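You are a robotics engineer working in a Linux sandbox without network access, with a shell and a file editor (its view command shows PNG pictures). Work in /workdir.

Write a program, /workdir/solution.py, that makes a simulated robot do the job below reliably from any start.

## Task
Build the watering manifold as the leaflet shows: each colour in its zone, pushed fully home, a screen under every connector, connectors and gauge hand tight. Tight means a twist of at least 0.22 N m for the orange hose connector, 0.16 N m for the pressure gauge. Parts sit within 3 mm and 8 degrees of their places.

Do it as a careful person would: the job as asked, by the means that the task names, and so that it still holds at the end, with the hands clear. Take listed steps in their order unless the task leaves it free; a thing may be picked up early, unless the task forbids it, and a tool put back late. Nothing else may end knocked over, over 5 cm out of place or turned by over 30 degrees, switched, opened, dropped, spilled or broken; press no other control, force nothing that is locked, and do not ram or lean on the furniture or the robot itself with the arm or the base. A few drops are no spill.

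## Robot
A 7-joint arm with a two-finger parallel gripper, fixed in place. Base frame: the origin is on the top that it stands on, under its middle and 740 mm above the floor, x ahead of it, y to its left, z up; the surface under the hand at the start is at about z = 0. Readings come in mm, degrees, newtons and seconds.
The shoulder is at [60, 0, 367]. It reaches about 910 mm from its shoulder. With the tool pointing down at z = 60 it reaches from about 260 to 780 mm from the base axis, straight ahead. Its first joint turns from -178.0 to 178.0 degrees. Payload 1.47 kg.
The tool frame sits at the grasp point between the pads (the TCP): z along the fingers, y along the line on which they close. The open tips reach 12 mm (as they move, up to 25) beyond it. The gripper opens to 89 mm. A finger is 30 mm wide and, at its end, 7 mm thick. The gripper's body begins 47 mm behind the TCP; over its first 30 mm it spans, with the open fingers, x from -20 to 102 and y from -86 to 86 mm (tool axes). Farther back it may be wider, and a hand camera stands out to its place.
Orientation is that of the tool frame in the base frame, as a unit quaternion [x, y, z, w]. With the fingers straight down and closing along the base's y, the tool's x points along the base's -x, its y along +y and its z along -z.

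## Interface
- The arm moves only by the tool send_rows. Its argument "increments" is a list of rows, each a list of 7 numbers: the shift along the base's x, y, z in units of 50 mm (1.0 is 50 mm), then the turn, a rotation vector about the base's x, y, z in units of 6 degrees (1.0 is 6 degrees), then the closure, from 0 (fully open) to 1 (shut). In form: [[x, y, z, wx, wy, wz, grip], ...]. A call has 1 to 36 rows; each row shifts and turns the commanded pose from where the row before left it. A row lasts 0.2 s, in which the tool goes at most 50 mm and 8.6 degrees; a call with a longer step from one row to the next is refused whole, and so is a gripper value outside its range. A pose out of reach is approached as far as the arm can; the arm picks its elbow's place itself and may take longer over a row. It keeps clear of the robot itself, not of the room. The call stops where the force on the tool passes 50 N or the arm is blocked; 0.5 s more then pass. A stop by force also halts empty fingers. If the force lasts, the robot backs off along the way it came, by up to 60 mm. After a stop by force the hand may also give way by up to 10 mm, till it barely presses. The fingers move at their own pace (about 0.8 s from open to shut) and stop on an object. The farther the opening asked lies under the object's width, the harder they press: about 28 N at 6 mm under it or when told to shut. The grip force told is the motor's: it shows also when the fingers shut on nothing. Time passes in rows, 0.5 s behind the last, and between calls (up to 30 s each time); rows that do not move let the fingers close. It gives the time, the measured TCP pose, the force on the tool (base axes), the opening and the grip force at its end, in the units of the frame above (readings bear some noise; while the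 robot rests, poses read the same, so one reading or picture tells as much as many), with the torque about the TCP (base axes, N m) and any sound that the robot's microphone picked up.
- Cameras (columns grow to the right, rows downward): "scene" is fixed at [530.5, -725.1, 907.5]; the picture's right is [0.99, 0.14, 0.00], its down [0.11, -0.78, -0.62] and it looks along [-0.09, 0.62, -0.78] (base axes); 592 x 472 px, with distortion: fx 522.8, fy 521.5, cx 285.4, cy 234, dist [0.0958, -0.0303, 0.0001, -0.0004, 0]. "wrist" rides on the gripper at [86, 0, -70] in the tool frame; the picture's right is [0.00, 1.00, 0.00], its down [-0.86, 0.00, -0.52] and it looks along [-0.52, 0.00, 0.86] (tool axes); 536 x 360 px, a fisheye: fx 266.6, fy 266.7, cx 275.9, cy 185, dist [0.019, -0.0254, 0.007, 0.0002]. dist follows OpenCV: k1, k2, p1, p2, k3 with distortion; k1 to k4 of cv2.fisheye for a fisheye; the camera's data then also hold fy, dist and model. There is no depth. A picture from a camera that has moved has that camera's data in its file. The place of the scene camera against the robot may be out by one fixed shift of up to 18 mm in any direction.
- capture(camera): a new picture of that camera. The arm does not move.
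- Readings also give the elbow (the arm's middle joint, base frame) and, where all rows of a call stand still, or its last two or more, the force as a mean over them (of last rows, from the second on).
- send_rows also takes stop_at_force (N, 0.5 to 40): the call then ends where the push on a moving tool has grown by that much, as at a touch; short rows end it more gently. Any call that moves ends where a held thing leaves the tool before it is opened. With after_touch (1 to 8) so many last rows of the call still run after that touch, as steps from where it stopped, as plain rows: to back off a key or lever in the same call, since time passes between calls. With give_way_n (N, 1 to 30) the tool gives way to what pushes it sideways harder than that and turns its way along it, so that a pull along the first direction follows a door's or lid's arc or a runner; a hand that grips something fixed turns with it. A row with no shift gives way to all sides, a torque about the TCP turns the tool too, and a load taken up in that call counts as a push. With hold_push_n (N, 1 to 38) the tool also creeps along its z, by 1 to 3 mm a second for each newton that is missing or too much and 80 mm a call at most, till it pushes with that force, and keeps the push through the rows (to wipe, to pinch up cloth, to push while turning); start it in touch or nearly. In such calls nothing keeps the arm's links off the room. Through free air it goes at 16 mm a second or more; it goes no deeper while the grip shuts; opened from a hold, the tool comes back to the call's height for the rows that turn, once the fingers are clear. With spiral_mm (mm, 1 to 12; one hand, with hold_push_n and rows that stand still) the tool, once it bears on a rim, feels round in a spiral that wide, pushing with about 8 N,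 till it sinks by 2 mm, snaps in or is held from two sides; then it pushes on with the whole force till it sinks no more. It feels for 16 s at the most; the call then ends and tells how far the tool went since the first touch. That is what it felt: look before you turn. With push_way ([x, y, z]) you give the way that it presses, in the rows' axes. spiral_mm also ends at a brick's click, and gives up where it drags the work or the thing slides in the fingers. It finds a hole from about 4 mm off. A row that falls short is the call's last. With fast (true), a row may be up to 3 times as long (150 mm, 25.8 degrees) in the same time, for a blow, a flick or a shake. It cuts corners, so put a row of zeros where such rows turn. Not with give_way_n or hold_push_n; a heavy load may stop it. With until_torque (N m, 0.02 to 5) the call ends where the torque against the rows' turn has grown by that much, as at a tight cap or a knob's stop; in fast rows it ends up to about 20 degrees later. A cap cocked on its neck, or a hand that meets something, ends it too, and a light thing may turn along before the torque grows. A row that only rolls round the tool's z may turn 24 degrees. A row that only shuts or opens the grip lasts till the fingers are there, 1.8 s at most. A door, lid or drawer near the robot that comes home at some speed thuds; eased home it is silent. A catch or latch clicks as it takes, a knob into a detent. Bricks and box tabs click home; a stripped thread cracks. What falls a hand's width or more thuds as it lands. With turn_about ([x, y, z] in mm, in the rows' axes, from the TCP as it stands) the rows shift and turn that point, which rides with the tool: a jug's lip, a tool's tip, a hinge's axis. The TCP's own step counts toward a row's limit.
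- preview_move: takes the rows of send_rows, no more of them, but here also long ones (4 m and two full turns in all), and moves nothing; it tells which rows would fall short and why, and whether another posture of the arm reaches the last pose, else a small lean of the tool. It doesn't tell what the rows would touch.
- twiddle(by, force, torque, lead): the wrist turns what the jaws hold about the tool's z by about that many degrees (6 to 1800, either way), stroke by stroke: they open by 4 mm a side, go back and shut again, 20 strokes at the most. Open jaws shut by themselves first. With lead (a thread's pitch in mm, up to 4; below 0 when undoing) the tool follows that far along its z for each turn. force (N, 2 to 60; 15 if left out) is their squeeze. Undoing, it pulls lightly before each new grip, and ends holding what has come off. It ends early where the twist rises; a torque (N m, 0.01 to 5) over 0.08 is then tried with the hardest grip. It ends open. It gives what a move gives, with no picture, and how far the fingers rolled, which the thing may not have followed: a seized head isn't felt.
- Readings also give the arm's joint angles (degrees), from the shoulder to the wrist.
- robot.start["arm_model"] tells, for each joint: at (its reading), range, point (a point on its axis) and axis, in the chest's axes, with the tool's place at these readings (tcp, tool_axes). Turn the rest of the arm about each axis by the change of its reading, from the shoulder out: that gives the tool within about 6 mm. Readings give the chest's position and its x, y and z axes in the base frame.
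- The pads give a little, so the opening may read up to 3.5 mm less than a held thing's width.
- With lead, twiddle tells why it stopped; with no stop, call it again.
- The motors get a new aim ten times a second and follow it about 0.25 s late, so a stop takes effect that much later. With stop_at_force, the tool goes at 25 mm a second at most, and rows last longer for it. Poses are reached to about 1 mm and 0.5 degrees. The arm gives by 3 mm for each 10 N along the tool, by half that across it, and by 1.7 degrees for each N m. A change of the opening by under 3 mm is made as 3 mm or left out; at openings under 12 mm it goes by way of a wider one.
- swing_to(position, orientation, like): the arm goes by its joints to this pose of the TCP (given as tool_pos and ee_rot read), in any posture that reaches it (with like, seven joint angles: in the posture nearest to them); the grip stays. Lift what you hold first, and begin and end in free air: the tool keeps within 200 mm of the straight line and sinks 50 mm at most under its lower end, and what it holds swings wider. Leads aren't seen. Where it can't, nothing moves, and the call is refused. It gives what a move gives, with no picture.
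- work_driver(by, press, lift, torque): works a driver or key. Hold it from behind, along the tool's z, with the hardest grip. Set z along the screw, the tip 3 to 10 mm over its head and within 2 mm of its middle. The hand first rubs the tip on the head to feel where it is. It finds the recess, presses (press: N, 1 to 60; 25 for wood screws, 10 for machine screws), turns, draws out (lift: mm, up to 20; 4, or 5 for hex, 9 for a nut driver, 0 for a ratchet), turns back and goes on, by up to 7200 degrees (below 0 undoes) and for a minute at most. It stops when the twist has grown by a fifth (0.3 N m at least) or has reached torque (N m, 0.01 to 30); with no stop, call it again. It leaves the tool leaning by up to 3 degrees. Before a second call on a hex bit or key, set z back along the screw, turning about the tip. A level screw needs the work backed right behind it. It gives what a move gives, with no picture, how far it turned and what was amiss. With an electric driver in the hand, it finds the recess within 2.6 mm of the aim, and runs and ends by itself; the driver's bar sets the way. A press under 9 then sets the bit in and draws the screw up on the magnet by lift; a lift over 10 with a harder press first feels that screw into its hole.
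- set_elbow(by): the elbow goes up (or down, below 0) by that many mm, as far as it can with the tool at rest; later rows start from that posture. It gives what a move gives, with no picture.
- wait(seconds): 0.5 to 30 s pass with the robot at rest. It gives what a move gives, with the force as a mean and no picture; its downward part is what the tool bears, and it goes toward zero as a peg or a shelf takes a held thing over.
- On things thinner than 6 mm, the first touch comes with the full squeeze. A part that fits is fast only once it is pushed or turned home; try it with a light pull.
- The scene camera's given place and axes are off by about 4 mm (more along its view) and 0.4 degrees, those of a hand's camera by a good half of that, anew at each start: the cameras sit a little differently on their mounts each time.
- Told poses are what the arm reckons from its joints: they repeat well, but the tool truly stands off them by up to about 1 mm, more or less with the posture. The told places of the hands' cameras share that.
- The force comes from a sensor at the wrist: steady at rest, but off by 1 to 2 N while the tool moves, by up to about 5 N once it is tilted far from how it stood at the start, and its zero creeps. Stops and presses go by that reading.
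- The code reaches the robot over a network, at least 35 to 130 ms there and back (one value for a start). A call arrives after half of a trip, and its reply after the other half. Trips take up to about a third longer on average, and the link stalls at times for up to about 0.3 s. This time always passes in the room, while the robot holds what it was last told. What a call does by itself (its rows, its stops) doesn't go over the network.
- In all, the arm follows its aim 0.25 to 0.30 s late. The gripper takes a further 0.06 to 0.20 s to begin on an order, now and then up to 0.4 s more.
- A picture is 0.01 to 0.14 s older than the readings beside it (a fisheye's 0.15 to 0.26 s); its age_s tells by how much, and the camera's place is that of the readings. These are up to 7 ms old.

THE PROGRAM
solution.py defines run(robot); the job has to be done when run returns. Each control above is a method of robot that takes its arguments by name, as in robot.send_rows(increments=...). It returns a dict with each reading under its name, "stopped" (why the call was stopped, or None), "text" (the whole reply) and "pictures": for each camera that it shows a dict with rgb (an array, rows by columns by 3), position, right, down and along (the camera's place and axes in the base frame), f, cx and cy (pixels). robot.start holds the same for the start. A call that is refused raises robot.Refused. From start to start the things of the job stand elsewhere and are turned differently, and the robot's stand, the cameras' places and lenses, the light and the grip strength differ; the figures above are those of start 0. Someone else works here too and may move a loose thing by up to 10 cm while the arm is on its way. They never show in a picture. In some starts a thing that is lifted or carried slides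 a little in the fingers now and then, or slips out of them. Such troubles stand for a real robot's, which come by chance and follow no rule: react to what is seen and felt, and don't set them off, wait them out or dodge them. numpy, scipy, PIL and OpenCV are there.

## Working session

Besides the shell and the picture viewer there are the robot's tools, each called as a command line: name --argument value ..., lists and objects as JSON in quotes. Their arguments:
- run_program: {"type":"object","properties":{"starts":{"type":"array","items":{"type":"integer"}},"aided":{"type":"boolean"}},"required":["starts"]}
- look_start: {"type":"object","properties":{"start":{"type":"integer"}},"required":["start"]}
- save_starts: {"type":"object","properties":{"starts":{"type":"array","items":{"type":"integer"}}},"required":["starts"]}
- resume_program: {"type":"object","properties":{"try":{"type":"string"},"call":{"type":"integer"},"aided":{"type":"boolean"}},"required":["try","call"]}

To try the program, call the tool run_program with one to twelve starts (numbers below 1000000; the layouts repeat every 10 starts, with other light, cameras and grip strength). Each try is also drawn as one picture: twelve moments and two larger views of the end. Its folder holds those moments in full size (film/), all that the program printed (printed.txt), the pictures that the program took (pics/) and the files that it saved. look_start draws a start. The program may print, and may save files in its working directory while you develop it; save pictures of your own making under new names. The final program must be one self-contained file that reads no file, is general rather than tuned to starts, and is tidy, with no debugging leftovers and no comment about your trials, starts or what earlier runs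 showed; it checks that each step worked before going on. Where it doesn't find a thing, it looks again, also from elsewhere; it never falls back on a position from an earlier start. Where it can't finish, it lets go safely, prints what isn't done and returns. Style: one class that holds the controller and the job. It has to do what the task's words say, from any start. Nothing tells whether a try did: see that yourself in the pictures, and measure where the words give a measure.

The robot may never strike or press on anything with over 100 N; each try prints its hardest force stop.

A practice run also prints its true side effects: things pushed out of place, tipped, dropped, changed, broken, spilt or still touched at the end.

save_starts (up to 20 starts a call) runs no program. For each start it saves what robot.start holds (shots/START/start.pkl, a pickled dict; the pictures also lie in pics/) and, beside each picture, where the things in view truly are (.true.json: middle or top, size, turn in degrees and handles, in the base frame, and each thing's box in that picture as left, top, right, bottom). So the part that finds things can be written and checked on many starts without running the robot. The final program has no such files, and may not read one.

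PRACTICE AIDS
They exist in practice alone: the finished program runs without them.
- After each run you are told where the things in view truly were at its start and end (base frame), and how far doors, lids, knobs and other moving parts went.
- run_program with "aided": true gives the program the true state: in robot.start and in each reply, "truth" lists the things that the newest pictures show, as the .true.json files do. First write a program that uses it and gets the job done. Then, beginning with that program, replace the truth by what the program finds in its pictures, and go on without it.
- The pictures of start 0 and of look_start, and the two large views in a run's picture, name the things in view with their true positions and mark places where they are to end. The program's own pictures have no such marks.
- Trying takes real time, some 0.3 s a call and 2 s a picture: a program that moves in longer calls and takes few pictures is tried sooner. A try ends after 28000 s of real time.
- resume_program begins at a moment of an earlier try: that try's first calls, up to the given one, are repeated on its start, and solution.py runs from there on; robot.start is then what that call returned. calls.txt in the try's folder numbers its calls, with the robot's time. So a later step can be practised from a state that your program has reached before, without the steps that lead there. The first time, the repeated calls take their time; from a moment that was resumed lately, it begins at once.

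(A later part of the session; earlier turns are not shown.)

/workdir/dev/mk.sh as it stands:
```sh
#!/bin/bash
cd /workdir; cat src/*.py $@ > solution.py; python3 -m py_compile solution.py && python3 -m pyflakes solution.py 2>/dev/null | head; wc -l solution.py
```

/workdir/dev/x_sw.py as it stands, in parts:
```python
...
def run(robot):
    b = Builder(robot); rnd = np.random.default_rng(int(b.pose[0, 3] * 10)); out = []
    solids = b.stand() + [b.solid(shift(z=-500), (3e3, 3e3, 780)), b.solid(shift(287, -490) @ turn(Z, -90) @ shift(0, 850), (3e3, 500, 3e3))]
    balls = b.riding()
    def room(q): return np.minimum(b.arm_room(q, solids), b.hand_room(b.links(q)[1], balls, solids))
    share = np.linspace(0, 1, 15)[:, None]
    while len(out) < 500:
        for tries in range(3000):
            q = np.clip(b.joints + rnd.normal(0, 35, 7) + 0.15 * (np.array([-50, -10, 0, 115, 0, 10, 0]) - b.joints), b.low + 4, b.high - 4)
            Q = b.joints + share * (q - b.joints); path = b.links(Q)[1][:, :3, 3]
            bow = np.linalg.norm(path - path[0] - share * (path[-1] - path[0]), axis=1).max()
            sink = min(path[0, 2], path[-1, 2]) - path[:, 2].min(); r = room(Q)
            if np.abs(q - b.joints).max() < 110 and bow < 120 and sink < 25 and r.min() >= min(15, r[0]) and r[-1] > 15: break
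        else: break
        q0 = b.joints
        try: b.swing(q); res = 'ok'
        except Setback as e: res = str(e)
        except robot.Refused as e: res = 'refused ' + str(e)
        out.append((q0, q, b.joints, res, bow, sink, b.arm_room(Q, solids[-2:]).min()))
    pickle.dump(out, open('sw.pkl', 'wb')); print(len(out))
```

```bash
cd /workdir && sed -i 's/default_rng(int(b.pose\[0, 3\] \* 10))/default_rng(0)/' dev/x_sw.py && dev/mk.sh dev/x_sw.py && cat src/25_shapes.py src/30_see.py
```

```text
1661 solution.py
    # ---------------------------------------------------------------- the things

    def shape(self, colour, height, bodies, grips, tilts, rolls=(0,), tipping=()):
        """A kind of thing made of round bodies, each with the x of its axis and a profile.

        A profile runs from the middle below, up the wall, to the middle on top, as (radius, height,
        colour of the next stretch). Grips are stretches (from, to, radius) that the pads can hold.
        The thing can rest at each of the tilts, rolled about its axis by any of the rolls. Let go at
        a tipping tilt, it falls into a rest from which it can be fitted.
        """
        skin, cylinders, profiles = [], [], []
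        for x, profile in bodies:
            corners = np.array([p[:2] for p in profile], float)
            colours = np.array([self.COLOURS.index(p[2]) for p in profile[:-1]])
            normals = unit(np.diff(corners, axis=0))[:, ::-1] * [1, -1]
            profiles.append(SimpleNamespace(x=x, corners=corners, colours=colours, normals=normals))
            for a, b, (out, up), paint in zip(corners, corners[1:], normals, colours):
                area = np.pi * (a[0] + b[0]) * np.linalg.norm(b - a)
                count = max(int(area / (1.1 * corners[:, 0].max() + 6)), 8)
                r, s = (a + (np.arange(count)[:, None] + 0.5) / count * (b - a)).T
                cos, sin = np.cos(2.39996 * np.arange(count)), np.sin(2.39996 * np.arange(count))
                skin.append(np.stack(np.broadcast_arrays(x + r * cos, r * sin, s, out * cos, out * sin, up,
                                                         area * r / r.sum(), paint), 1))
                steps = np.linspace(a, b, int(abs(b[0] - a[0]) / 2) + 2) if b[1] > a[1] else []
                cylinders += [(x, p[1], q[1], max(p[0], q[0])) for p, q in zip(steps, steps[1:])]
        skin = np.vstack(skin)
        main = profiles[0]
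        return SimpleNamespace(points=skin[:, :3], normals=skin[:, 3:6], areas=skin[:, 6],
                               colours=skin[:, 7].astype(int), colour=self.COLOURS.index(colour), height=height,
                               profiles=profiles, cylinders=cylinders, grips=grips, tilts=tilts, rolls=rolls,
                               tipping=tipping, length=main.corners[-1, 1], radius=main.corners[:, 0].max(),
                               middle=np.average(skin[:, :3], 0, skin[:, 6]) * Z)

    def learn_shapes(self):
        shapes = self.shapes = {}
        for c, length in self.RISERS.items():
            tube = [(0, 0, None), (10.7, 0, c), (13.2, 0, c), (13.2, length, c), (10.7, length, None),
                    (0, length, None)]
            shapes[c + " riser"] = self.shape(c, 13, [(0, tube)], [(0, length, 13.3)], (90, 0))
        for c in self.VALVES:
            body = [(0, 0, None), (14.3, 0, c), (16.8, 0, c), (16.8, 19, c), (19.3, 26.7, c), (19.3, 40.3, c),
                    (14.4, 52.3, c), (12.7, 52.3, c), (12.7, 65.8, c), (9, 65.8, None), (0, 65.8, None)]
            handle = [(0, 18.3, "black"), (4.7, 18.3, "black"), (4.7, 50.4, "black"), (0, 50.4, None)]
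            grips = [(0, 19, 16.8), (25, 42, 19.4), (53, 66, 13)]
            shapes[c + " valve"] = self.shape(c, 18, [(0, body), (29.5, handle)], grips, (90, 0, 180),
                                              (60, 100, 140, 180, 220, 260, 300))
            shapes[c + " valve"].cylinders.append((21.5, 28, 40.6, 6.3))  # the handle's stem
        c = "orange"
        nut = [(0, 0, None), (13, 0, c), (15.8, 0, c), (16.5, 1, c), (16.5, 15.4, c), (9.9, 17.3, c), (9.9, 22.2, c),
               (7.7, 22.2, c), (7.7, 39, c), (6.8, 40.1, c), (4.2, 40.1, None), (0, 40.1, None)]
        grips = [(0, 15.5, 17.3), (23, 40, 8)]
        shapes["connector"] = self.shape(c, 15, [(0, nut)], grips, (0, 90, 111, 180), tipping=(27,))
        cone = [(0, 0, None), (3.6, 0, None), (7.7, 15.8, "red"), (12.2, 15.8, "red"), (12.2, 18.2, "red"),
                (7, 18.2, "black"), (0, 18.2, None)]
        grips = [(13, 18, 12.4), (2, 11, 6.5)]
        shapes["screen"] = self.shape("red", 17, [(0, cone)], grips, (0, 61, 180), tipping=(103,))
        c = "dark"
        case = [(0, 0, None), (6.5, 0, None), (6.5, 11, None), (8, 11, None), (8, 22.2, c), (23.7, 22.2, c),
                (23.7, 38, c), (24.9, 39, c), (24.9, 42.5, c), (22.9, 42.5, "pale"), (0, 42.5, None)]
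        shapes["gauge"] = self.shape(c, 30, [(0, case)], [(22, 42.5, 24.7)], (0, 52, 90, 180))

    def rest(self, shape, tilt, roll=0.0):
        """The pose of a thing that rests at a tilt with its middle over the origin."""
        pose = turn(Y, tilt) @ turn(Z, roll) @ shift(*-shape.middle)
        return shift(z=-self.lowest(shape, pose)) @ pose

    @staticmethod
    def lowest(shape, pose):
        level = np.hypot(pose[2, 0], pose[2, 1])
        return min((pose[2, 3] + pose[2, 0] * p.x + pose[2, 2] * p.corners[:, 1] - level * p.corners[:, 0]).min()
                   for p in shape.profiles)

    def part_solids(self, kind, pose):
        return [self.solid(pose @ shift(x, 0, (low + high) / 2), (0, 0, (high - low) / 2), radius)
                for x, low, high, radius in self.shapes[kind].cylinders]

    def part_balls(self, kind, pose):
        """Balls that fill a part."""
        return np.array([[*apply(pose, (x, 0, s)), radius] for x, low, high, radius in self.shapes[kind].cylinders
                         for s in np.linspace(low, high, int((high - low) / radius) + 3)[1:-1]])

    def fixtures(self):
        """What stands on the bench besides the parts and may hide them, as solids."""
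        at, solid = self.manifold, self.solid
        things = [solid(at @ shift(z=35) @ turn(Y, 90), (0, 0, 187), 18.5)]
        things += [solid(at @ shift(x, 0, self.RIM / 2), (0, 0, self.RIM / 2), 17.5) for x in self.PORTS]
        things += [solid(at @ shift(x, self.LABEL_Y, 14), (31, 11, 1.2)) for x in self.PORTS]
        things += [solid(at @ shift(x, -120, 12.5), (0, 0, 12.5), 10.5) for x in (-100, -50, 0, 80)]
        leaflet = (at @ shift(0, 131), 240) if self.leaflet is None else (self.leaflet, 212)
        for foot, half in (leaflet, (at @ shift(-760, 150), 245)):  # the leaflet, and a chart like it
            things.append(solid(foot @ turn(X, -self.LEAFLET_LEAN) @ shift(0, 3, 148), (half, 4, 150)))
            things.append(solid(foot @ shift(0, 100), (half, 96, 3)))
        return things + self.stand()

    def stand(self):
        """The robot's own plate, pedestal, pole and column."""
        return [self.solid(shift(0, 52, 85), (137, 185, 16)), self.solid(shift(z=35), (0, 0, 35), 135),
                self.solid(shift(-90, 180, 500), (0, 0, 500), 40), self.solid(shift(60, 0, 170), (0, 0, 70), 60)]

    def solids(self, *without):
        """All that the arm keeps clear of: table, wall, boards, tubes, what lies off the table, fixtures and parts."""
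        if self.manifold is None:
            return self.stand() + [self.solid(shift(z=-500), (3e3, 3e3, 700))]
        at, solid = self.manifold, self.solid
        things = [solid(at @ shift(z=-500), (3e3, 3e3, 500)), solid(at @ shift(0, 850), (3e3, 500, 3e3)),
                  solid(at @ shift(0, 0, 7.5), (191, 51, 7.5)), solid(at @ shift(0, -120, 3), (136, 26, 3)),
                  solid(at @ shift(-390, 22, 6), (53, 175, 7)), solid(at @ shift(-770, 0, 38), (295, 150, 38)),
                  solid(at @ shift(1295), (1e3, 1e3, 2)), solid(at @ shift(1420), (1e3, 1e3, 45))]
        for part in self.loose + self.fitted:
            if not any(part is other for other in without):
                things += self.part_solids(part.kind, part.pose)
        return things + self.fixtures()

    # ---------------------------------------------------------------- seeing

    def view(self, picture, mount=np.eye(4)):
        """A picture with its camera, and for each colour how surely (-1 to 1) each pixel has it."""
        told = shift(*picture["position"])
        told[:3, :3] = Rotation.from_matrix(np.array([picture[k] for k in ("right", "down", "along")]).T).as_matrix()
        rgb = np.asarray(picture["rgb"], np.float32)[..., :3]
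        log = np.log(cv2.GaussianBlur(rgb, (0, 0), 0.6) + 8)
        tint = np.dstack([log[..., 0] - log[..., 1], log[..., 2] - log[..., 1], log.mean(2)])
        wood, samples = np.array([0.16, -0.28, 4.95]), tint[::3, ::3]  # the table's wood sets the white balance
        for within in (0.15, 0.1, 0.07, 0.07):
            like = samples[(np.linalg.norm(samples[..., :2] - wood[:2], axis=2) < within) & (samples[..., 2] > 4)]
            wood = np.median(like, 0) if len(like) > 300 else wood
        u, v, light = np.moveaxis(tint - (wood - [0.15, -0.28, 0]).astype(np.float32), 2, 0)
        strength, hue = np.hypot(u, v), np.degrees(np.arctan2(v, u))
        maps = [np.minimum((strength - least) / 0.1, (within - np.abs(wrap(hue - centre))) / 6)
                for centre, within, least in self.HUES.values()]
        plain = np.maximum(0.18 - strength, 0.16 - np.hypot(u - 0.04, v + 0.06)) / 0.05  # or tinted by the table
        black = np.maximum(np.minimum(plain, (-0.5 - light) / 0.15),
                           np.minimum((-0.85 - light) / 0.15, (0.45 - strength) / 0.1))
        pale = np.minimum(plain, (light + 0.99) / 0.15)
        maps += [np.minimum(plain, (light + 0.25) / 0.2), np.minimum(pale, (0.05 - light) / 0.15), pale,
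                 black, np.maximum(black, np.minimum((0.3 - strength) / 0.05, (-0.15 - light) / 0.15)),
                 (0.17 - np.hypot(u - 0.17, v + 0.33)) / 0.05, np.zeros_like(u)]
        colours = np.clip(maps, -1, 1)
        colours[:, [0, -1]] = colours[:, :, [0, -1]] = 0
        return SimpleNamespace(rgb=rgb, colours=colours, told=told, pose=told @ mount, lens=picture,
                               hidden=np.pad(np.zeros(np.subtract(u.shape, 2), bool), 1, constant_values=True))

    def look(self):
        """A picture from the hand at rest."""
        self.note(self.robot.wait(seconds=0.5))
        view = self.view(self.robot.capture(camera="wrist")["pictures"]["wrist"], self.mount)
        view.tool, view.gap, view.joints = self.pose, self.gap, self.joints
        return view

    @staticmethod
    def project(view, points):
        lens, k = view.lens, view.lens["dist"]
        q = (points - view.pose[:3, 3]) @ view.pose[:3, :3]
        r = np.hypot(q[..., 0], q[..., 1]) + 1e-9
        off_axis = np.arctan2(r, q[..., 2])
        if lens["model"] == "fisheye":
            t, k = np.minimum(off_axis, 1.5), k[::-1]
        else:
            t, k = np.tan(np.minimum(off_axis, 0.85)), [k[4], k[1], k[0]]
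        scale = t * np.polyval([*k, 1], t * t) / r
        return q[..., :2] * scale[..., None] * [lens["f"], lens["fy"]] + [lens["cx"], lens["cy"]]

    @staticmethod
    def cells(view, pixels):
        """The rows and columns of pixels, kept inside the picture."""
        height, width = view.hidden.shape
        return (np.clip(pixels[..., 1] + 0.5, 0, height - 1).astype(int),
                np.clip(pixels[..., 0] + 0.5, 0, width - 1).astype(int))

    def hide(self, view, bench=True, margin=2):
        """Leaves out of a view the robot and, with bench, all but the bare table and the loose parts."""
        around = np.radians(np.arange(0, 360, 15))
        ring = np.stack([np.cos(around), np.sin(around), 0 * around], 1)
        square = np.clip(ring * np.sqrt(2), -1, 1)
        arm = np.c_[self.arm_balls(view.joints[None])[0][0], self.ball_radius][:12]
        fingers = np.vstack([self.finger_balls(view.gap), self.HAND_BALLS[5:8]])
        mask = np.zeros(view.hidden.shape, np.uint8)
        outlines = []
        if bench:
            for beyond, height in ((0, 0), (45, 20)):
                table = apply(self.manifold, square * [328 + beyond, 365 + beyond, 0] + [-38, -68, height])
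                mask = cv2.fillPoly(np.ones_like(mask), [self.project(view, table).round().astype(np.int32)], 0)
                view.colours[len(self.HUES):, mask > 0] = 0  # the floor and the tubes are grey and white too
            for solid in self.fixtures() + [s for part in self.fitted for s in self.part_solids(part.kind, part.pose)]:
                points = square * solid[12:15] + ring * solid[15] + np.linspace(-1, 1, 7)[:, None, None] * solid[14] * Z
                outlines.append(apply(inverse(np.r_[solid[:12], 0, 0, 0, 1].reshape(4, 4)), points.reshape(-1, 3)))
        for *centre, radius in np.vstack([arm, np.c_[apply(view.tool, fingers[:, :3]), fingers[:, 3] + margin]]):
            outlines.append(centre + radius * np.vstack([ring, ring[:, [2, 0, 1]], ring[:, [1, 2, 0]]]))
        for points in outlines:
            if angle(points - view.pose[:3, 3], view.pose[:3, 2]).min() < 75:
                cv2.fillConvexPoly(mask, cv2.convexHull(self.project(view, points).round().astype(np.int32)), 1)
        view.hidden |= cv2.dilate(mask, np.ones((3, 3))).astype(bool) | (view.rgb.max(2) < 4)
        view.colours[:, view.hidden] = 0
        return view

    def cover(self, shape, poses, views):
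        """For each pose: the area over which the views show the thing's colours less that over
        which they show others, and the area in sight."""
        shown = in_sight = 0
        points = shape.points
        for view in views:
            rays = unit((view.pose[:3, 3] - poses[:, None, :3, 3]) @ poses[:, :3, :3] - points)
            areas = np.maximum((rays * shape.normals).sum(2), 0) * shape.areas
            for body in shape.profiles if len(shape.profiles) > 1 else []:  # one body may hide the other
                along = ((body.x * X - points) * rays)[..., :2].sum(2) / (1.0001 - rays[..., 2] ** 2)
                areas[(along > 0) & self.within(body, points + along[..., None] * rays, -0.5)] = 0
            rows, columns = self.cells(view, self.project(view, apply(poses, points)))
            shown += (areas * view.colours[shape.colours, rows, columns]).sum(1)
            in_sight += (areas * ~view.hidden[rows, columns] * (shape.colours < len(self.COLOURS) - 1)).sum(1)
        return shown / len(views), in_sight / len(views)

    def search(self, shape, poses, views, freedoms):
        """The pose that suits the views best, by trying the poses and ever smaller moves of the best."""
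        for scale in (1, 0.7, 0.45, 0.3, 0.15, 0.08):
            best = poses[np.argsort(-self.cover(shape, poses, views)[0])[:2 + int(6 * scale)]]
            poses = [moved(pose, apply(pose, shape.middle),
                           self.random.normal(0, scale, (22, len(freedoms(pose)))) @ freedoms(pose))
                     for pose in best]
            poses = np.vstack([best, *poses])
        return poses[np.argmax(self.cover(shape, poses, views)[0])]

    def likeness(self, shape, pose, views):
        """How well (1 at best) the views show the thing there, and no more of its colour around it."""
        shown, area = self.cover(shape, pose[None], views)
        spill = []
        for view in views:
            inner, outer = (cv2.fillConvexPoly(np.zeros(view.hidden.shape, np.uint8), cv2.convexHull(
                self.project(view, apply(pose, shape.points + grow * shape.normals)).round().astype(np.int32)), 1)
                for grow in (2.5, 10))
            spill += [0, *view.colours[shape.colour][(outer > inner) & ~view.hidden].clip(0)]
        return float(shown[0] / (area[0] + shape.areas.sum() / 60) - 1.5 * np.mean(spill))

    @staticmethod
    def within(body, points, margin):
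        """Which points lie inside a round body that is widened by a margin."""
        radii = np.interp(points[..., 2], *body.corners.T[::-1], -99, -99)
        return np.hypot(points[..., 0] - body.x, points[..., 1]) < radii + margin

    def outline(self, shape, eye):
        """Points on the edges of a thing as seen from an eye in its frame, the edges' directions and colours."""
        found = []
        for body in shape.profiles:
            ex, ey, ez = eye - body.x * X
            toward, away = np.arctan2(ey, ex), np.hypot(ex, ey)
            for k, ((r, s), (out, up), colour) in enumerate(zip(body.corners, body.normals, body.colours)):
                if r > 0:  # the ring between two stretches, where they part in colour or one faces away
                    around = np.linspace(0, 2 * np.pi, int(2.5 * r) + 8, endpoint=False)
                    before, after = (n[0] * (away * np.cos(around - toward) - r) + n[1] * (ez - s) > 0
                                     for n in body.normals[k - 1:k + 1])
                    keep = (before != after) | (before & (colour != body.colours[k - 1]))
                    colours = np.where(before & after, min(colour, body.colours[k - 1]),
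                                       np.where(after, colour, body.colours[k - 1]))
                    cos, sin = np.cos(around), np.sin(around)
                    ring = np.broadcast_arrays(body.x + r * cos, r * sin, s, -sin, cos, 0, colours)
                    found.append(np.stack(ring, 1)[keep])
                rise = body.corners[k + 1] - body.corners[k]
                side = (r - up / out * (ez - s)) / (away + 1e-9) if out > 0.3 else 1
                if abs(side) < 1:  # the two lines along which the wall turns away
                    r, s = (body.corners[k] + np.linspace(0, 1, int(rise[1] / 2.5) + 3)[1:-1, None] * rise).T
                    for around in toward + np.arccos(side) * np.array([1, -1]):
                        cos, sin = np.cos(around), np.sin(around)
                        line = np.broadcast_arrays(body.x + r * cos, r * sin, s, -up * cos, -up * sin, out, colour)
                        found.append(np.stack(line, 1))
        found = np.vstack(found)
        sight = found[:, None, :3] + unit(eye - found[:, None, :3]) * np.geomspace(1, 60, 14)[:, None]
        for body in shape.profiles:
            clear = ~self.within(body, sight, -0.3).any(1)
            found, sight = found[clear], sight[clear]
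        return found[:, :3], found[:, 3:6], found[:, 6].astype(int)

    def edges(self, view, points, directions, colours, reach, channels):
        """Looks across each point's edge for the steepest change: its pixel, the way across, and a weight."""
        pixels = self.project(view, points)
        across = unit(self.project(view, points + 0.1 * directions) - pixels)[:, ::-1] * [1, -1]
        steps = np.arange(-reach - 1.5, reach + 1.6, 0.5)
        strips = (pixels[:, None] + steps[:, None] * across[:, None]).astype(np.float32)
        values = cv2.remap(view.rgb, strips[..., 0], strips[..., 1], cv2.INTER_LINEAR) @ channels
        slope = np.linalg.norm(values[:, 4:] - values[:, :-4], axis=2)
        crests = slope[:, 1:-1] >= np.maximum(slope[:, :-2], slope[:, 2:])
        peaks = crests * slope[:, 1:-1] * np.exp(-0.5 * (steps[3:-3] / reach) ** 2)
        best = peaks.argmax(1)
        before, top, after = (slope[np.arange(len(best)), best + k] for k in range(3))
        offset = steps[3:-3][best] + np.clip(0.25 * (after - before) / (2 * top - before - after + 1e-6), -0.3, 0.3)
        pixels = pixels + offset[:, None] * across
        beside = self.cells(view, pixels[:, None] + np.array([-2.5, -1.5, 1.5, 2.5])[:, None] * across[:, None])
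        valid = (view.colours[(colours[:, None], *beside)].max(1) > 0) & ~view.hidden[beside].any(1)
        return pixels, across, valid * np.clip((peaks.max(1) - 8) / 25, 0, 1)

    def adjust(self, pixels_of, edges, start, tolerance):
        """The parameters, each about 1 in size, that put the model's pixels on the edges found."""
        found, across, weight = (np.concatenate(column) for column in zip(*edges))

        def misfit(x):
            error = weight * ((pixels_of(x) - found) * across).sum(1) / tolerance
            return np.r_[0.6 * error / np.sqrt(1 + error ** 2 / 4), x]

        return least_squares(misfit, start, method="lm", x_scale=0.1, max_nfev=12 * len(start) + 12, xtol=1e-4).x

    def refine(self, shape, pose, views, freedoms):
        """Fits the thing's outline to the edges in the views, moving it by the freedoms (k, 6) alone."""
        centre, x = apply(pose, shape.middle), np.zeros(len(freedoms))
        for reach in (4, 3, 2, 1.5):
            now = moved(pose, centre, x @ freedoms)
            lines = [self.outline(shape, apply(inverse(now), view.pose[:3, 3])) for view in views]
            edges = [self.edges(view, apply(now, points), directions @ now[:3, :3].T, colours, reach, self.CHANNELS)
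                     for view, (points, directions, colours) in zip(views, lines)]

            def pixels_of(x):
                trial = moved(pose, centre, x @ freedoms)
                return np.vstack([self.project(view, apply(trial, line[0])) for view, line in zip(views, lines)])

            x = self.adjust(pixels_of, edges, x, reach / 5)
        return moved(pose, centre, x @ freedoms)

    def on_edges(self, shape, poses, view):
        """For poses close to the first: the share of the thing's outline that runs along edges in the view."""
        image = cv2.GaussianBlur(np.sqrt(view.rgb) * 20, (0, 0), 0.8) @ self.CHANNELS
        slope = np.gradient(image, axis=1) + 1j * np.gradient(image, axis=0)
        grain = (slope ** 2).sum(2) / ((np.abs(slope) ** 2).sum(2) + 9) * ~view.hidden
        grain = cv2.GaussianBlur(grain.real, (0, 0), 1) + 1j * cv2.GaussianBlur(grain.imag, (0, 0), 1)
        points, directions, _ = self.outline(shape, apply(inverse(poses[0]), view.pose[:3, 3]))
        pixels = self.project(view, apply(poses, points))
        along = unit(self.project(view, apply(poses[0], points + 0.1 * directions)) - pixels[0]) @ [1, -1j]
        return -(grain[self.cells(view, pixels)] * along ** 2).real.mean(1)

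    def peaks(self, views, colours, frame, reach, size, count):
        """Places on the level of a frame, within reach of its origin, where the views show most of the colours."""
        step = max(size / 4, reach / 300)
        along = np.arange(-reach, reach, step)
        points = apply(frame, np.stack([*grid(along, along), np.zeros(len(along) ** 2)], 1))
        total = weights = 0
        for view in views:
            cells = self.cells(view, self.project(view, points))
            weight = ~view.hidden[cells] / ((points - view.pose[:3, 3]) ** 2).sum(1) ** 2
            total += weight * view.colours[colours].max(0)[cells].clip(0)
            weights += weight
        share = cv2.GaussianBlur((total / (weights + 1e-20)).reshape(len(along), -1), (0, 0), size / step / 2)
        top = ((share >= cv2.dilate(share, np.ones((9, 9)))) & (share > 0.08)).ravel()
        return points[top][np.argsort(-share.ravel()[top])[:count]]
```

```bash
cd /workdir && cat src/40_find.py src/45_survey.py src/70_job.py
```

```text
    # ---------------------------------------------------------------- finding the manifold

    def aim_camera(self, point, distance, unlike=(), rolled=None, slants=(8, 22, 36, 50)):
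        """Takes the camera to where it sees a point, if it can from another side than the views unlike."""
        slant, around, roll = grid(slants, np.arange(0, 360, 45), np.arange(0, 360, 30))
        sides = shift(*point) @ turn(Z, around) @ turn(Y, slant)
        cameras = sides @ turn(Z, roll - around) @ shift(z=distance) @ turn(X, 170)
        tools, sights = cameras @ inverse(self.camera), cameras[:, :3, 3] - point
        solids = self.solids()
        blocked = self.distance(point + unit(sights)[:, None] * np.arange(55, distance, 10)[:, None], 0, solids) < 15
        costs = (slant / 30) ** 2 + (angle(tools[:, :3, 2], -Z) / 45) ** 2 + 6 * blocked
        for view in unlike:
            costs += np.maximum(0, 35 - angle(sights, view.pose[:3, 3] - point)) / 5
        if rolled is not None:
            costs += np.abs(wrap(roll - rolled)) / 20
        room = self.hand_room(tools, self.riding(), solids)
        costs += np.maximum(0, 50 - room) / 15
        self.go(tools[:, None], np.where((room > 25) & (self.spare_reach(tools) > 8), costs, np.inf))
        return self.look()

    def pattern(self, marks):
        """A thing known only by some spots on it and around it: (x, y, z, colour, weight)."""
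        return SimpleNamespace(points=np.array([m[:3] for m in marks], float), normals=np.tile(Z, (len(marks), 1)),
                               colours=np.array([self.COLOURS.index(m[3]) for m in marks]),
                               areas=np.array([m[4] for m in marks]), profiles=[], middle=np.zeros(3))

    def spot_manifold(self, views):
        """Looks for the row of labels in front of the white pipe: how well it is seen, and its frame."""
        marks = [(x + 23 + dx, self.LABEL_Y + dy, self.LABEL_Z, colour, 1.2)
                 for x, colour in zip(self.PORTS, self.VALVES) for dx in (-2, 2) for dy in (-3, 3)]
        marks += [(x + dx, self.LABEL_Y + dy, self.LABEL_Z, "wood", 0.5)
                  for x in self.PORTS for dx in (-40, 40) for dy in (-6, 6)]
        marks += [(x, y, 0, "wood", 0.5) for x in range(-160, 161, 40) for y in (-65, -80)]
        marks += [(x, y, 45, "white", 0.6) for x in range(-170, 171, 20) for y in (-8, 4)]
        shape = self.pattern(marks)
        poses = [shift(*place) @ turn(Z, np.arange(0, 360, 3)) @ shift(-x - 23, -self.LABEL_Y, -self.LABEL_Z)
                 for x, colour in zip(self.PORTS, self.VALVES)
                 for place in self.peaks(views, [self.COLOURS.index(colour)], shift(z=self.LABEL_Z), 900, 8, 25)]
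        if not poses:
            return 0.0, None
        pose = self.search(shape, np.vstack(poses), views, lambda pose: np.diag([3, 3, 0, 0, 0, 1.5]))
        shown, area = self.cover(shape, pose[None], views)
        return shown[0] / (area[0] + 5), pose

    def find_manifold(self):
        """First roughly, from the scene camera or with the hand turned about; then from close by."""
        for _ in range(8):
            views = [self.view(self.robot.capture(camera="scene")["pictures"]["scene"]), self.look()]
            seen, pose = max((self.spot_manifold([view]) for view in views), key=lambda found: found[0])
            if seen > 0.4:
                self.manifold = pose
                seen, pose = self.spot_manifold([self.aim_camera(apply(pose, (0, -50, 0)), 360)])
                if seen > 0.4:
                    self.manifold = pose
                    return
            self.manifold = None
            self.glide(self.aim @ turn(Z, self.random.uniform(-120, 120) / 2 - self.joints[6] / 2) @ shift(z=-15))
        raise Setback("the manifold is not to be seen")

    def calibrate(self, views):
        """Fits the manifold's place and the camera's seat on the hand to the labels' edges in all views."""
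        rim = [(x + dx, dy, 1, 0) for x in self.PORTS for dx in range(-25, 14, 4) for dy in (-10.1, 10.1)]
        rim += [(x, dy, 0, 1) for x in (*np.subtract(self.PORTS, 30.2), self.PORTS[3] + 30.2) for dy in range(-6, 7, 2)]
        points = np.array([(x, self.LABEL_Y + dy, self.LABEL_Z) for x, dy, _, _ in rim])
        directions = np.array([(ax, ay, 0) for _, _, ax, ay in rim], float)
        colours = np.full(len(points), self.COLOURS.index("wood"))
        warmth = np.array([[1], [0], [-1]], np.float32)
        rough, x = self.manifold, np.zeros(10)

        def pixels_of(x):
            self.mount = moved(np.eye(4), np.zeros(3), x[:6] * [2, 2, 2, 0.3, 0.3, 0.3])
            self.manifold = moved(rough, rough[:3, 3], np.r_[x[6:9] * [10, 10, 3], 0, 0, 3 * x[9]])
            for view in views:
                view.pose = view.told @ self.mount
            return np.vstack([self.project(view, apply(self.manifold, points)) for view in views])

        for reach in (7, 6, 5, 4, 3, 2, 1.5):
            pixels_of(x)
            placed = apply(self.manifold, points), directions @ self.manifold[:3, :3].T
            edges = [self.edges(view, *placed, colours, reach, warmth) for view in views]
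            x = self.adjust(pixels_of, edges, x, reach / 3)
        found, across, weight = (np.concatenate(column) for column in zip(*edges))
        error = np.abs(((pixels_of(x) - found) * across).sum(1))
        if (weight * (error < 1.5)).sum() < 250:
            raise Setback("the labels are not seen well enough")

    def measure_leaflet(self, views):
        """Finds the foot of the leaflet, which stands behind the manifold, by its white margin against the table."""
        face = turn(X, -self.LEAFLET_LEAN)
        marks = [(*apply(face, (x, 0, z)), "white", 1) for x in (-207, -204, 204, 207) for z in range(5, 60, 6)]
        marks += [(x, y, 0, "wood", 1) for x in (-217, -213, 213, 217) for y in range(0, 16, 3)]
        marks += [mark for x in range(-200, 201, 20)
                  for mark in ((*apply(face, (x, 0, 3)), "white", 1), (x, -3, 0, "wood", 1))]
        x, y, turned = grid(np.arange(-60, 61, 5), np.arange(110, 160, 4), np.arange(-5, 5.1, 1))
        self.leaflet = self.search(self.pattern(marks), self.manifold @ shift(x, y) @ turn(Z, turned), views,
                                   lambda pose: np.diag([3, 3, 0, 0, 0, 0.7]))

    def survey(self):
        """Measures the manifold from four sides, with the hand turned four ways, and finds the parts."""
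        self.find_manifold()
        views = []
        for x, rolled in ((-60, 0), (60, 90), (60, 180), (-60, 270)):
            views.append(self.aim_camera(apply(self.manifold, (x, self.LABEL_Y, 15)), 210, views, rolled))
        views += [self.aim_camera(apply(self.manifold, (x, y, 0)), 330) for x, y in self.BENCH]
        views = [self.hide(view, bench=False) for view in views]
        self.manifold = self.spot_manifold(views)[1]
        self.calibrate(views)
        self.measure_leaflet(views)
        self.discover([self.hide(view) for view in views])

    # ---------------------------------------------------------------- finding the parts

    def middle(self, part):
        return apply(part.pose, self.shapes[part.kind].middle)

    def ground(self, place):
        """The point under a place on the table, the holder or the board."""
        x, y, _ = apply(inverse(self.manifold), place)
        height = 15 if abs(x) < 190 and abs(y) < 50 else 6 if abs(x) < 135 and abs(y + 120) < 25 else 0
        return apply(self.manifold, (x, y, height))

    def best_views(self, place, views):
        """The up to three views that show a place best."""
        around = place + np.stack(grid((-20, 0, 20), (-20, 0, 20), (0,)), 1)
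        worth = np.array([np.mean(~view.hidden[self.cells(view, self.project(view, around))]) ** 2
                          / np.linalg.norm(view.pose[:3, 3] - place) for view in views])
        return [views[k] for k in np.argsort(-worth)[:3] if worth[k] >= 0.35 * worth.max()]

    def freedoms(self, pose, level):
        """The ways in which a resting thing's pose is uncertain, by how much; with level, those along the table."""
        ways = [[*4 * X, 0, 0, 0], [*4 * Y, 0, 0, 0], [0, 0, 0, *8 * Z], [0, 0, 0, *12 * pose[:3, 2]]]
        return np.array(ways if level else ways + [[*1.5 * Z, 0, 0, 0], [0, 0, 0, *2 * X], [0, 0, 0, *2 * Y]])

    def identify(self, kind, place, views):
        """The part of a kind, resting in any way near a place, that suits the views best in its colours and
        its edges; None if there is none."""
        shape, guesses = self.shapes[kind], []
        for tilt in shape.tilts:
            for roll in shape.rolls if tilt % 180 else (0,):
                headings = np.arange(0, 360, 20) if tilt % 180 or len(shape.rolls) > 1 else np.zeros(1)
                poses = shift(*self.ground(place)) @ turn(Z, headings) @ self.rest(shape, tilt, roll)
                pose = self.search(shape, poses, views, lambda pose: self.freedoms(pose, True))
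                guesses.append((self.likeness(shape, pose, views), pose))
        parts = []
        for likeness, pose in sorted(guesses, key=lambda guess: -guess[0])[:4]:
            if likeness > 0.15:
                pose = self.polish(shape, pose, views)
                outlined = np.mean([self.on_edges(shape, pose[None], view) for view in views])
                score = self.likeness(shape, pose, views) + outlined
                if score > 0.72:
                    parts.append(SimpleNamespace(kind=kind, pose=pose, score=score, tries=0))
        return max(parts, key=lambda part: part.score, default=None)

    def polish(self, shape, pose, views):
        """Fits a resting thing to the edges in the views; its height and tilt too, if it does not rest flat."""
        pose, propped = (self.refine(shape, pose, views, self.freedoms(pose, level)) for level in (True, False))
        if angle(pose[:3, 2], propped[:3, 2]) > 7 or abs(apply(propped - pose, shape.middle)[2]) > 4:
            pose = propped
        rolls = np.arange(-45, 46, 3)
        lows = np.array([self.lowest(shape, pose @ turn(Z, roll)) for roll in rolls]) - self.manifold[2, 3]
        return pose @ turn(Z, rolls[np.argmin(np.abs(rolls) - 9 * np.minimum(lows + 1, 0))])  # no handle in the table

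    def wanted(self, kind):
        """How many parts of a kind are neither fitted, nor held, nor known to lie somewhere."""
        known = self.loose + self.fitted + [self.held] * (self.held is not None)
        return (3 if kind in ("screen", "connector") else 1) - sum(part.kind == kind for part in known)

    def discover(self, views):
        """Looks in the views for the parts that are missing."""
        def free(kind, place):
            taken = [solid for part in self.loose for solid in self.part_solids(part.kind, part.pose)]
            return self.distance(place[None, None], 0, taken)[0] > 0.5 * self.shapes[kind].radius

        candidates = []
        for kind, shape in self.shapes.items():
            if self.wanted(kind):
                level = self.manifold @ shift(-40, -60, shape.height)
                colours = [shape.colour] + [self.COLOURS.index("white")] * (kind == "gauge")
                places = [place for place in self.peaks(views, colours, level, 430, 2 * shape.radius, 15)
                          if free(kind, place)]
                candidates += [self.identify(kind, place, self.best_views(place, views))
                               for place in places[:4 + self.wanted(kind)]]
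        for part in sorted(filter(None, candidates), key=lambda part: -part.score):
            if self.wanted(part.kind) and free(part.kind, self.middle(part)):
                self.loose.append(part)

    def gone(self, part, view):
        """Whether a view shows a part's place well, but not the part."""
        shape = self.shapes[part.kind]
        shown, area = self.cover(shape, part.pose[None], [view])
        near = np.linalg.norm(view.pose[:3, 3] - self.middle(part)) < 300
        close_by = shift(*grid((0, -1, 1), (0, -1, 1))) @ part.pose
        return (near and area[0] > shape.areas[shape.colours == shape.colour].sum() / 9 and shown[0] < 0.25 * area[0]
                and self.on_edges(shape, close_by, view).max() < 0.45)

    def forget(self, part):
        self.loose = [other for other in self.loose if other is not part]
        self.fitted = [other for other in self.fitted if other is not part]

    def update(self, view):
        """Follows the loose parts that have been moved; one that is not seen again keeps its old place."""
        gone = [part for part in self.loose if self.gone(part, view)]
        for part in gone:
            self.forget(part)
        if gone:
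            self.discover([view])
        for part in gone:
            if self.wanted(part.kind):
                self.loose.append(part)
        return view

    def hunt(self, kind, near):
        """Looks for a missing part: about where it was last, then all over the bench, each time from new sides."""
        spots = [(*apply(inverse(self.manifold), near)[:2], 300)] * 2
        spots += [(x, y, 320) for x, y in self.BENCH]
        spots += [(x, y, 230) for x in (-300, -150, 0, 150, 260) for y in (90, -90, -280)]
        views = []
        for x, y, distance in spots:
            try:
                views.append(self.hide(self.aim_camera(apply(self.manifold, (x, y, 0)), distance, views[-1:])))
            except Setback:
                continue
            self.discover(views[-1:])
            if any(part.kind == kind for part in self.loose):
                return
        raise Setback(f"the {kind} is nowhere to be seen")

    def examine(self, kind):
        """Measures a loose part of a kind from two sides."""
        place = self.pose[:3, 3]
        for _ in range(6):
            if not any(part.kind == kind for part in self.loose):
                self.hunt(kind, place)
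            part = min((part for part in self.loose if part.kind == kind),
                       key=lambda part: abs((inverse(self.manifold) @ part.pose)[1, 3] - 30) + 200 * part.tries)
            place, views = self.middle(part), []
            for distance in (200, 180):
                views.append(self.hide(self.aim_camera(place, distance, views)))
                if self.gone(part, views[-1]):
                    break
            else:
                found = self.identify(kind, place, views)
                if found and found.score > 0.85 and not any(self.gone(found, view) for view in views):
                    part.pose = found.pose
                    self.update(views[-1])
                    return part
            self.forget(part)
            self.discover(views[-1:])
        raise Setback(f"the {kind} cannot be made out")

    # ---------------------------------------------------------------- the job

    def steps(self):
        """The leaflet's steps in their order, as the kind of part and its port."""
        risers, valves = [c + " riser" for c in self.RISERS], [c + " valve" for c in self.VALVES]
        rounds = risers, valves, ["screen"] * 3, ["connector"] * 3
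        return [("gauge", 3)] + [(kind, port) for kinds in rounds for port, kind in enumerate(kinds)]

    def recover(self):
        """After a setback: lets go of what is fitted, draws the hand back and sets down what it holds."""
        if self.held is None and self.closure == 1 and self.gap > 4:
            self.open_to(self.gap + 10)
        self.back_off()
        if self.held is not None:
            self.set_down()

    def persist(self, action, *arguments, attempts=12):
        """Does something, and begins it again after each setback."""
        for _ in range(attempts):
            try:
                self.recover()
                return action(*arguments)
            except (Setback, self.robot.Refused) as setback:
                print(f"Setback: {setback}")
        raise Setback("it has gone wrong too often")

    def fit(self, kind, port):
        """One step of the leaflet, taken up from where it stands."""
        stack = self.stack(port)
        part = stack[-1] if stack and stack[-1].kind == kind else self.bring(kind, port)
        if kind not in self.THREADS:
            return self.push_home(part)
        if part.pose is not part.home:
            self.screw_home(part)
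        if kind == "connector":
            self.align(self.stack(port)[1])
        above = self.press(part, 25 if kind == "connector" else 0)
        if abs(above) > 3.5:
            raise Setback(f"the {kind} stands {above:.1f} mm off its height")

    def withdraw(self):
        """Takes the empty hand away from the work."""
        if self.manifold is not None:
            self.aim_camera(apply(self.manifold, (0, -80, 100)), 380)

    def leave(self):
        """Where no good place can be reached: lowers what is held till it rests on something, and lets go."""
        if self.held is not None:
            self.width, self.held, rise = self.gap, None, self.aim
            self.line(shift(z=-self.pose[2, 3]) @ self.aim, step=3, stop_at_force=3)
            self.open_to(self.width + 10)
            self.line(rise, step=10, stop_at_force=8)

    def build(self):
        """Does the whole job, and tells how it went."""
        to_do = self.steps()
        try:
            self.persist(self.survey, attempts=4)
            while to_do:
                self.persist(self.fit, *to_do[0])
                to_do.pop(0)
        except Exception as trouble:
            print(f"Giving up: {trouble}")
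        try:
            self.persist(self.withdraw, attempts=4)
        except Setback:
            self.leave()
        left = ", ".join(f"{kind} at port {port + 1}" for kind, port in to_do)
        print(f"Not done: {left}" if left else "The manifold is built.")


def run(robot):
    Builder(robot).build()
```

```bash
cd /workdir && cat src/50_hold.py
```

```text
    # ---------------------------------------------------------------- taking and setting down

    def holds(self, kind, to_fit):
        """Poses of the tool on a part, all closing along the part's y; the widths gripped, and costs."""
        shape, poses, widths, costs = self.shapes[kind], [], [], []
        limit = 165 if not to_fit else 0 if kind in self.THREADS else 45 if kind == "screen" else 90
        for k, (low, high, radius) in enumerate(shape.grips[:1] if limit < 90 else shape.grips):
            short = high - low < 10
            s, depth, lean, off = grid(np.linspace(low, high, int((high - low) / 8) + 2), (0, 2, 4, 6, 9, 13, 17),
                                       np.arange(-limit, limit + 1, 15), (0, -5, 5, -9, 9) if short else (0,))
            tip = self.tip(2 * radius)
            tools = shift(z=s) @ turn(Y, 180 - lean) @ shift(off, 0, depth - tip)
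            axis = apply(inverse(tools), np.arange(low + 0.5, high)[:, None] * Z)
            on_pad = (np.abs(axis[..., 0]) < 13.5) & (np.abs(axis[..., 2] - tip + 16.5) < 14)
            contact = on_pad.sum(1)
            aside = np.abs((axis[..., 0] * on_pad).sum(1)) / np.maximum(contact, 1)
            good = contact >= min(8, 0.7 * (high - low))
            poses.append(tools[good])
            widths.append(np.full(good.sum(), 2 * radius))
            costs.append((np.maximum(0, min(20, high - low) - contact) / 3 + (aside / 6) ** 2 + 4 * short * k)[good])
        return np.vstack(poses), np.concatenate(widths), np.concatenate(costs)

    def way_costs(self, ways, width, opening, solids):
        """What ways (n, m, 4, 4) cost on which the hand passes open, and holds a width at the middle pose:
        the less room and reach are left, the more it leans and the more it is like a grasp that failed, the more."""
        tools = ways[:, ways.shape[1] // 2]
        lean, reach = angle(tools[:, :3, 2], -Z), self.spare_reach(ways).min(1)
        costs = (lean / 45) ** 2 + 2 * np.maximum(0, -tools[:, 2, 0]) + np.maximum(0, 40 - reach) / 10
        for miss in self.misses:
            apart = np.linalg.norm((tools - miss)[:, :3, 3], axis=1) / 30 + angle(tools[:, :3, 2], miss[:3, 2]) / 60
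            costs += 10 * np.maximum(0, np.abs(tools[:, :3, 1] @ miss[:3, 1]) ** 4 - apart)
        room = np.where((lean < 100) & (reach > 2), 6.0, 0)
        open_hand = np.vstack([np.add(self.HAND_BALLS, [0, 0, 0, 4]), self.finger_balls(opening)])
        for poses, balls in [(tools, self.finger_balls(width)), *((poses, open_hand) for poses in ways.swapaxes(0, 1))]:
            left = room > 0.8
            if left.any():
                room[left] = np.minimum(room[left], self.hand_room(poses[left], balls, solids, 6.0))
        return np.where(room > 0.8, costs + (6 - room) ** 2 / 8, np.inf)

    @staticmethod
    def way_to_take(tools):
        """Along the fingers to each pose of the tool, then straight up."""
        coming = [tools @ shift(z=-60), tools @ shift(z=-25)]
        return np.stack([*coming, tools, shift(z=15) @ tools, shift(z=45) @ tools], 1)

    @staticmethod
    def way_to_put(tools):
        """Straight down to each pose of the tool, then back along the fingers."""
        return np.stack([shift(z=45) @ tools, tools, tools @ shift(z=-40)], 1)

    def plan_grasp(self, part, seats, seat_costs, to_fit):
        """The best grasp from which a part can go to one of the seats, or None: the way of the tool, the posture
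        at its start, the part's pose in the hand, the width gripped, the opening before and the least one after."""
        shape, solids = self.shapes[part.kind], self.solids(part)
        own = self.part_solids(part.kind, part.pose)
        holds, widths, costs = self.holds(part.kind, to_fit)
        poses = [part.pose] + [part.pose @ shift(z=shape.length) @ turn(Y, 180)] * ("riser" in part.kind)
        if part.kind in self.tops:
            poses = [max(poses, key=lambda pose: pose[:3, 2] @ self.tops[part.kind])]
        turns = np.vstack([pose @ turn(Z, heading(pose[2]) + np.arange(0, 360, 10)) for pose in poses])
        options = []
        for width in np.unique(widths):
            index = np.flatnonzero(widths == width)
            seated = (seats[::3] @ holds[index, None]).reshape(-1, 4, 4)
            onward = self.way_costs(self.way_to_put(seated), width, width + 10, solids)
            costs[index] += (onward.reshape(len(index), -1) + seat_costs[::3]).min(1)
            index, about = grid(index[np.isfinite(costs[index])], np.arange(len(turns)))
            tools = turns[about] @ holds[index]
            keep = np.flatnonzero((tools[:, 2, 2] < -0.3) & (self.spare_reach(tools) > 2))
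            for balls, things, least in ((self.finger_balls(width), solids, 0.8), (self.riding(width + 1), own, -0.3)):
                keep = keep[self.hand_room(tools[keep], balls, things, 1.0) > least] if len(keep) else keep
            for spare, extra in ((16, 0), (10, 0.7), (6, 2)) if len(keep) else ():
                ways = self.way_to_take(tools[keep])
                total = costs[index[keep]] + extra + self.way_costs(ways, width, width + spare, solids)
                total[self.hand_room(ways[:, 1:3], self.riding(width + spare), own, 2.0).min(1) < 1.5] = np.inf
                options += [(c, k, a, width + spare) for c, k, a in zip(total, index[keep], about[keep])
                            if np.isfinite(c)]
        best_of = {}
        for option in sorted(options):
            best_of.setdefault((option[2], round(heading(holds[option[1], ::2, 2]))), option)
        if not best_of:
            return None
        total, index, about, openings = (np.array(column) for column in zip(*best_of.values()))
        ways = self.way_to_take(turns[about] @ holds[index])
        for _ in range(6):
            best = self.choose(ways, total)
            if best is None:
                return None
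            _, k, posture = best
            onward, width = self.way_to_put(seats @ holds[index[k]]), widths[index[k]]
            if self.choose(onward, self.way_costs(onward, width, width + 10, solids) + seat_costs, posture):
                return SimpleNamespace(way=ways[k], posture=posture, width=width, opening=openings[k],
                                       in_hand=inverse(ways[k, 2]) @ poses[about[k] // 36],
                                       least=5 if part.kind == "screen" else width - 4.5)
            total[angle(holds[index, :3, 2], holds[index[k], :3, 2]) < 1] = np.inf
        return None

    def grasp(self, part, plan):
        """Comes over a part, makes sure of its place, takes it and lifts it."""
        shape = self.shapes[part.kind]
        part.tries += 1
        self.open_to(plan.opening)
        self.travel(plan.posture)
        self.trim(plan.way[0])
        view = self.hide(self.look())
        if self.gone(part, view):
            self.forget(part)
            self.discover([view])
            raise Setback(f"the {part.kind} has been moved")
        self.update(view)
        change = self.refine(shape, part.pose, [view], self.freedoms(part.pose, True)[:2] / 6) @ inverse(part.pose)
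        way = change @ plan.way
        room = self.hand_room(way[:3], self.riding(plan.opening), self.solids(part)).min()
        if room < -1 or np.abs(change[:2, 3]).max() > 3:
            raise Setback(f"things have changed around the {part.kind}")
        self.retreat = way[0]
        self.misses.append(way[2])
        if self.line(way[1], step=10, stop_at_force=4) or self.line(way[2] @ shift(z=-2), step=3, stop_at_force=4):
            raise Setback(f"the fingers met something on their way to the {part.kind}")
        self.line(way[2], step=1, stop_at_force=4)
        self.open_to(0)
        if not plan.least < self.gap < plan.width + 3:
            raise Setback(f"the fingers shut to {self.gap:.0f} mm on the {part.kind}, not to {plan.width:.0f} mm")
        self.misses.pop()
        self.forget(part)
        self.held, self.in_hand, self.width = part, inverse(self.pose) @ way[2] @ plan.in_hand, plan.width
        self.in_hand = shift(y=-apply(self.in_hand, shape.middle)[1]) @ self.in_hand
        self.retreat = None
        self.glide(*way[3:], step=12)

    def has_slid(self):
        """Looks whether the held part's outline suits another place between the pads better than its own."""
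        shape, view = self.shapes[self.held.kind], self.hide(self.look(), bench=False, margin=-1)
        steps = np.array([0, *range(1, 14), *range(-13, 0)])
        x, z, turned = grid(steps, steps, steps[steps % 2 == 0])
        middle, far = apply(self.in_hand, shape.middle), np.linalg.norm([x, z, turned], axis=0)
        poses = self.pose @ shift(x, 0, z) @ shift(*middle) @ turn(Y, turned) @ shift(*-middle) @ self.in_hand
        shares = self.on_edges(shape, poses, view) - far / 400
        return shares.max() > shares[far < 3].max() + 0.055

    def carry(self, seats, seat_costs, turning=0):
        """Brings the held part over the best of the seats, from which the tool can turn it by so many
        degrees. Returns the tool's pose with the part seated."""
        ways = self.way_to_put(seats @ inverse(self.in_hand))
        costs = self.way_costs(ways, self.width, self.width + 10, self.solids()) + seat_costs
        spins = seats[:, None] @ turn(Z, -np.arange(0, turning + 1, 20)) @ inverse(self.in_hand)
        return self.go(np.concatenate([ways[:, :1], spins] + [ways[:, 2:]] * (not turning), 1), costs)[1]

    def let_go(self, among):
        """Opens the fingers and draws them back; the part stays where it is, among the loose or the fitted ones."""
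        among.append(self.held)
        self.held.pose = self.pose @ self.in_hand
        if self.held.kind in self.tops:
            self.tops[self.held.kind] = self.held.pose[:3, 2]
        self.held = None
        self.retreat = self.pose @ shift(z=-40)
        self.open_to(self.width + 10)
        self.back_off()

    def back_off(self):
        """Draws the hand back from among things, the way that was kept for it."""
        if self.retreat is not None:
            retreat, self.retreat = self.retreat, None
            self.glide(retreat, step=15)

    def stances(self, kind):
        """The poses, with its y level, in which a part can be let go on the table; and their costs."""
        shape = self.shapes[kind]
        tilts, rolls = grid(shape.tilts + shape.tipping, (-90, 90))
        poses = [turn(Z, roll / 10) @ self.rest(shape, tilt, 90) @ turn(Z, roll) for tilt, roll in zip(tilts, rolls)]
        return np.array(poses), np.where(tilts == shape.tilts[0], 0, 6 + tilts / 5)

    def resting_places(self, stances, stance_costs):
        """Poses in which a part can be set down on the freest spots of the table, and their costs."""
        spots = apply(self.manifold, np.stack(grid(np.arange(-280, 231, 30), np.arange(-360, -150, 30), (0,)), 1))
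        low, high = (self.distance(spots[:, None] + height * Z, 0, self.solids()[1:], most)
                     for height, most in ((10, 80), (130, 120)))
        crowding = (80 - low) / 10 + (120 - high) / 20 + np.abs(np.linalg.norm(spots, axis=1) - 480) / 80
        seats, costs = [], []
        for _ in range(3):
            spot, cost = spots[np.argmin(crowding)], crowding.min()
            crowding[np.linalg.norm(spots - spot, axis=1) < 80] = np.inf
            seats += [shift(*spot) @ turn(Z, np.arange(0, 360, 36)) @ stance for stance in stances]
            costs.append(cost + np.repeat(stance_costs, 10))
        return np.vstack(seats), np.concatenate(costs)

    def lower(self, tool):
        """Lowers the held part, to about a pose of the tool, till it touches the table, and leaves it there."""
        if self.pose[2, 3] > tool[2, 3] + 12:
            self.line(shift(z=12) @ tool, step=5, stop_at_force=3)
        for _ in range(3):  # the force reading drifts, so a touch too high up is tried again
            self.line(shift(z=-8) @ tool, step=1, stop_at_force=2)
            if self.pose[2, 3] < tool[2, 3] + 4:
                break
        self.let_go(self.loose)

    def set_down(self):
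        """Leaves the held part on a free spot of the table: as it is best taken up again, or else as it lay."""
        shape, (stances, costs) = self.shapes[self.held.kind], self.stances(self.held.kind)
        as_it_lay = shift(*-self.middle(self.held)) @ self.held.pose
        like = np.argmin(np.abs(stances[:, 2, 2] - as_it_lay[2, 2]))
        stances = [shift(z=-self.lowest(shape, stance)) @ stance
                   for stance in (*stances @ turn(Z, 90 - heading(self.in_hand[1])), as_it_lay)]
        seats, costs = self.resting_places(stances, np.r_[costs, costs[like] + 4])
        drops = np.array([[0], [3], [15]])
        self.lower(self.carry(np.vstack(shift(z=drops) @ seats), (costs + 2 * drops).ravel()))

    def pinches(self, part, draws, solids):
        """Of fingertips set to a loose part as drawn, those that pinch it, if only askew or by an edge:
        each with its cost, its draw, the tool's way and the width."""
        s, azimuth, lean, roll, off, depth = draws.T
        tips = hand(apply(part.pose, s[:, None] * Z).T, azimuth, lean) @ turn(Z, roll) @ shift(off, 0, depth)
        tools = tips @ shift(z=-24)
        room = self.hand_room(tools, np.array(self.HAND_BALLS, float), solids, 6.0)
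        skin = np.array([(x + r * np.cos(a), r * np.sin(a), s) for x, low, high, r in self.shapes[part.kind].cylinders
                         for s in np.linspace(low, high, int((high - low) / 2) + 2)
                         for a in np.radians(range(0, 360, 12))])
        found = []
        for k in np.flatnonzero((self.spare_reach(tools) > 2) & (room > 3))[:4000]:
            points = apply(inverse(tips[k]) @ part.pose, skin)
            beyond = np.maximum(np.abs(points[:, 0]) - 15, points[:, 2])  # how far outside the pads
            inner, outer = points[beyond < -2], points[beyond < 1.5]
            if len(inner) > 10 and 8 < np.ptp(outer[:, 1]) < 76:
                (low, high), width = np.percentile(outer[:, 1], (0, 100)), np.ptp(outer[:, 1])
                slope = max(high - inner[:, 1].max(), inner[:, 1].min() - low) / 3.5
                across = outer[outer[:, 1] > high - 1].mean(0) - outer[outer[:, 1] < low + 1].mean(0)
                skew = np.linalg.norm(across[::2]) / width
                if max(slope, skew) < 1.5:
                    way = self.way_to_take(tips[k:k + 1] @ shift(0, (low + high) / 2, -self.tip(width)))[0]
                    found.append(SimpleNamespace(cost=14 * slope + 8 * skew, draw=draws[k], way=way,
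                                                 width=2 * np.ceil(width / 2)))
        for width in {pinch.width for pinch in found}:
            alike = [pinch for pinch in found if pinch.width == width]
            costs = self.way_costs(np.array([pinch.way for pinch in alike]), width, width + 8, solids)
            for pinch, cost in zip(alike, costs):
                pinch.cost += cost
        return [pinch for pinch in found if np.isfinite(pinch.cost)]

    def plan_pinch(self, part):
        """For a part that offers no proper hold: draws pinches at random, then ever closer around the best one
        from each side, and returns the best of all as a plan for a grasp."""
        low, high = [0, 0, 0, 0, -13, -2], [self.shapes[part.kind].length, 360, 80, 360, 13, 16]
        solids, found = self.solids(part), []
        for _ in range(10):
            if len(found) < 40:
                found += self.pinches(part, self.random.uniform(low, high, (30000, 6)), solids)
        for scale in (1, 1, 0.7, 0.5, 0.3) if found else ():
            draws = self.random.choice([pinch.draw for pinch in found], 2000)
            found += self.pinches(part, self.random.normal(draws, scale * np.array([4, 10, 6, 10, 3, 2])), solids)
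            sides = {}
            for pinch in sorted(found, key=lambda pinch: pinch.cost):
                sides.setdefault(tuple(np.round(2.5 * pinch.way[2, :3, ::2]).ravel()), pinch)
            found = list(sides.values())[:60]
        best = self.choose(np.array([pinch.way for pinch in found]), [pinch.cost for pinch in found])
        if best is None:
            part.tries += 1
            raise Setback(f"there is no way to take the {part.kind}")
        way, width = found[best[1]].way, found[best[1]].width
        return SimpleNamespace(way=way, posture=best[2], in_hand=inverse(way[2]) @ part.pose, width=width,
                               opening=width + 8, least=5)

    def fetch(self, kind, seats):
        """Takes a part so that it can be fitted. One that lies too awkwardly is first set down better."""
        for _ in range(5):
            part = self.examine(kind)
            plan = self.plan_grasp(part, seats, np.zeros(len(seats)), to_fit=True)
            if plan:
                return self.grasp(part, plan)
            plan = self.plan_grasp(part, *self.resting_places(*self.stances(kind)), to_fit=False)
            self.grasp(part, plan or self.plan_pinch(part))
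            self.set_down()
        raise Setback(f"the {kind} does not come to lie so that it can be fitted")
```

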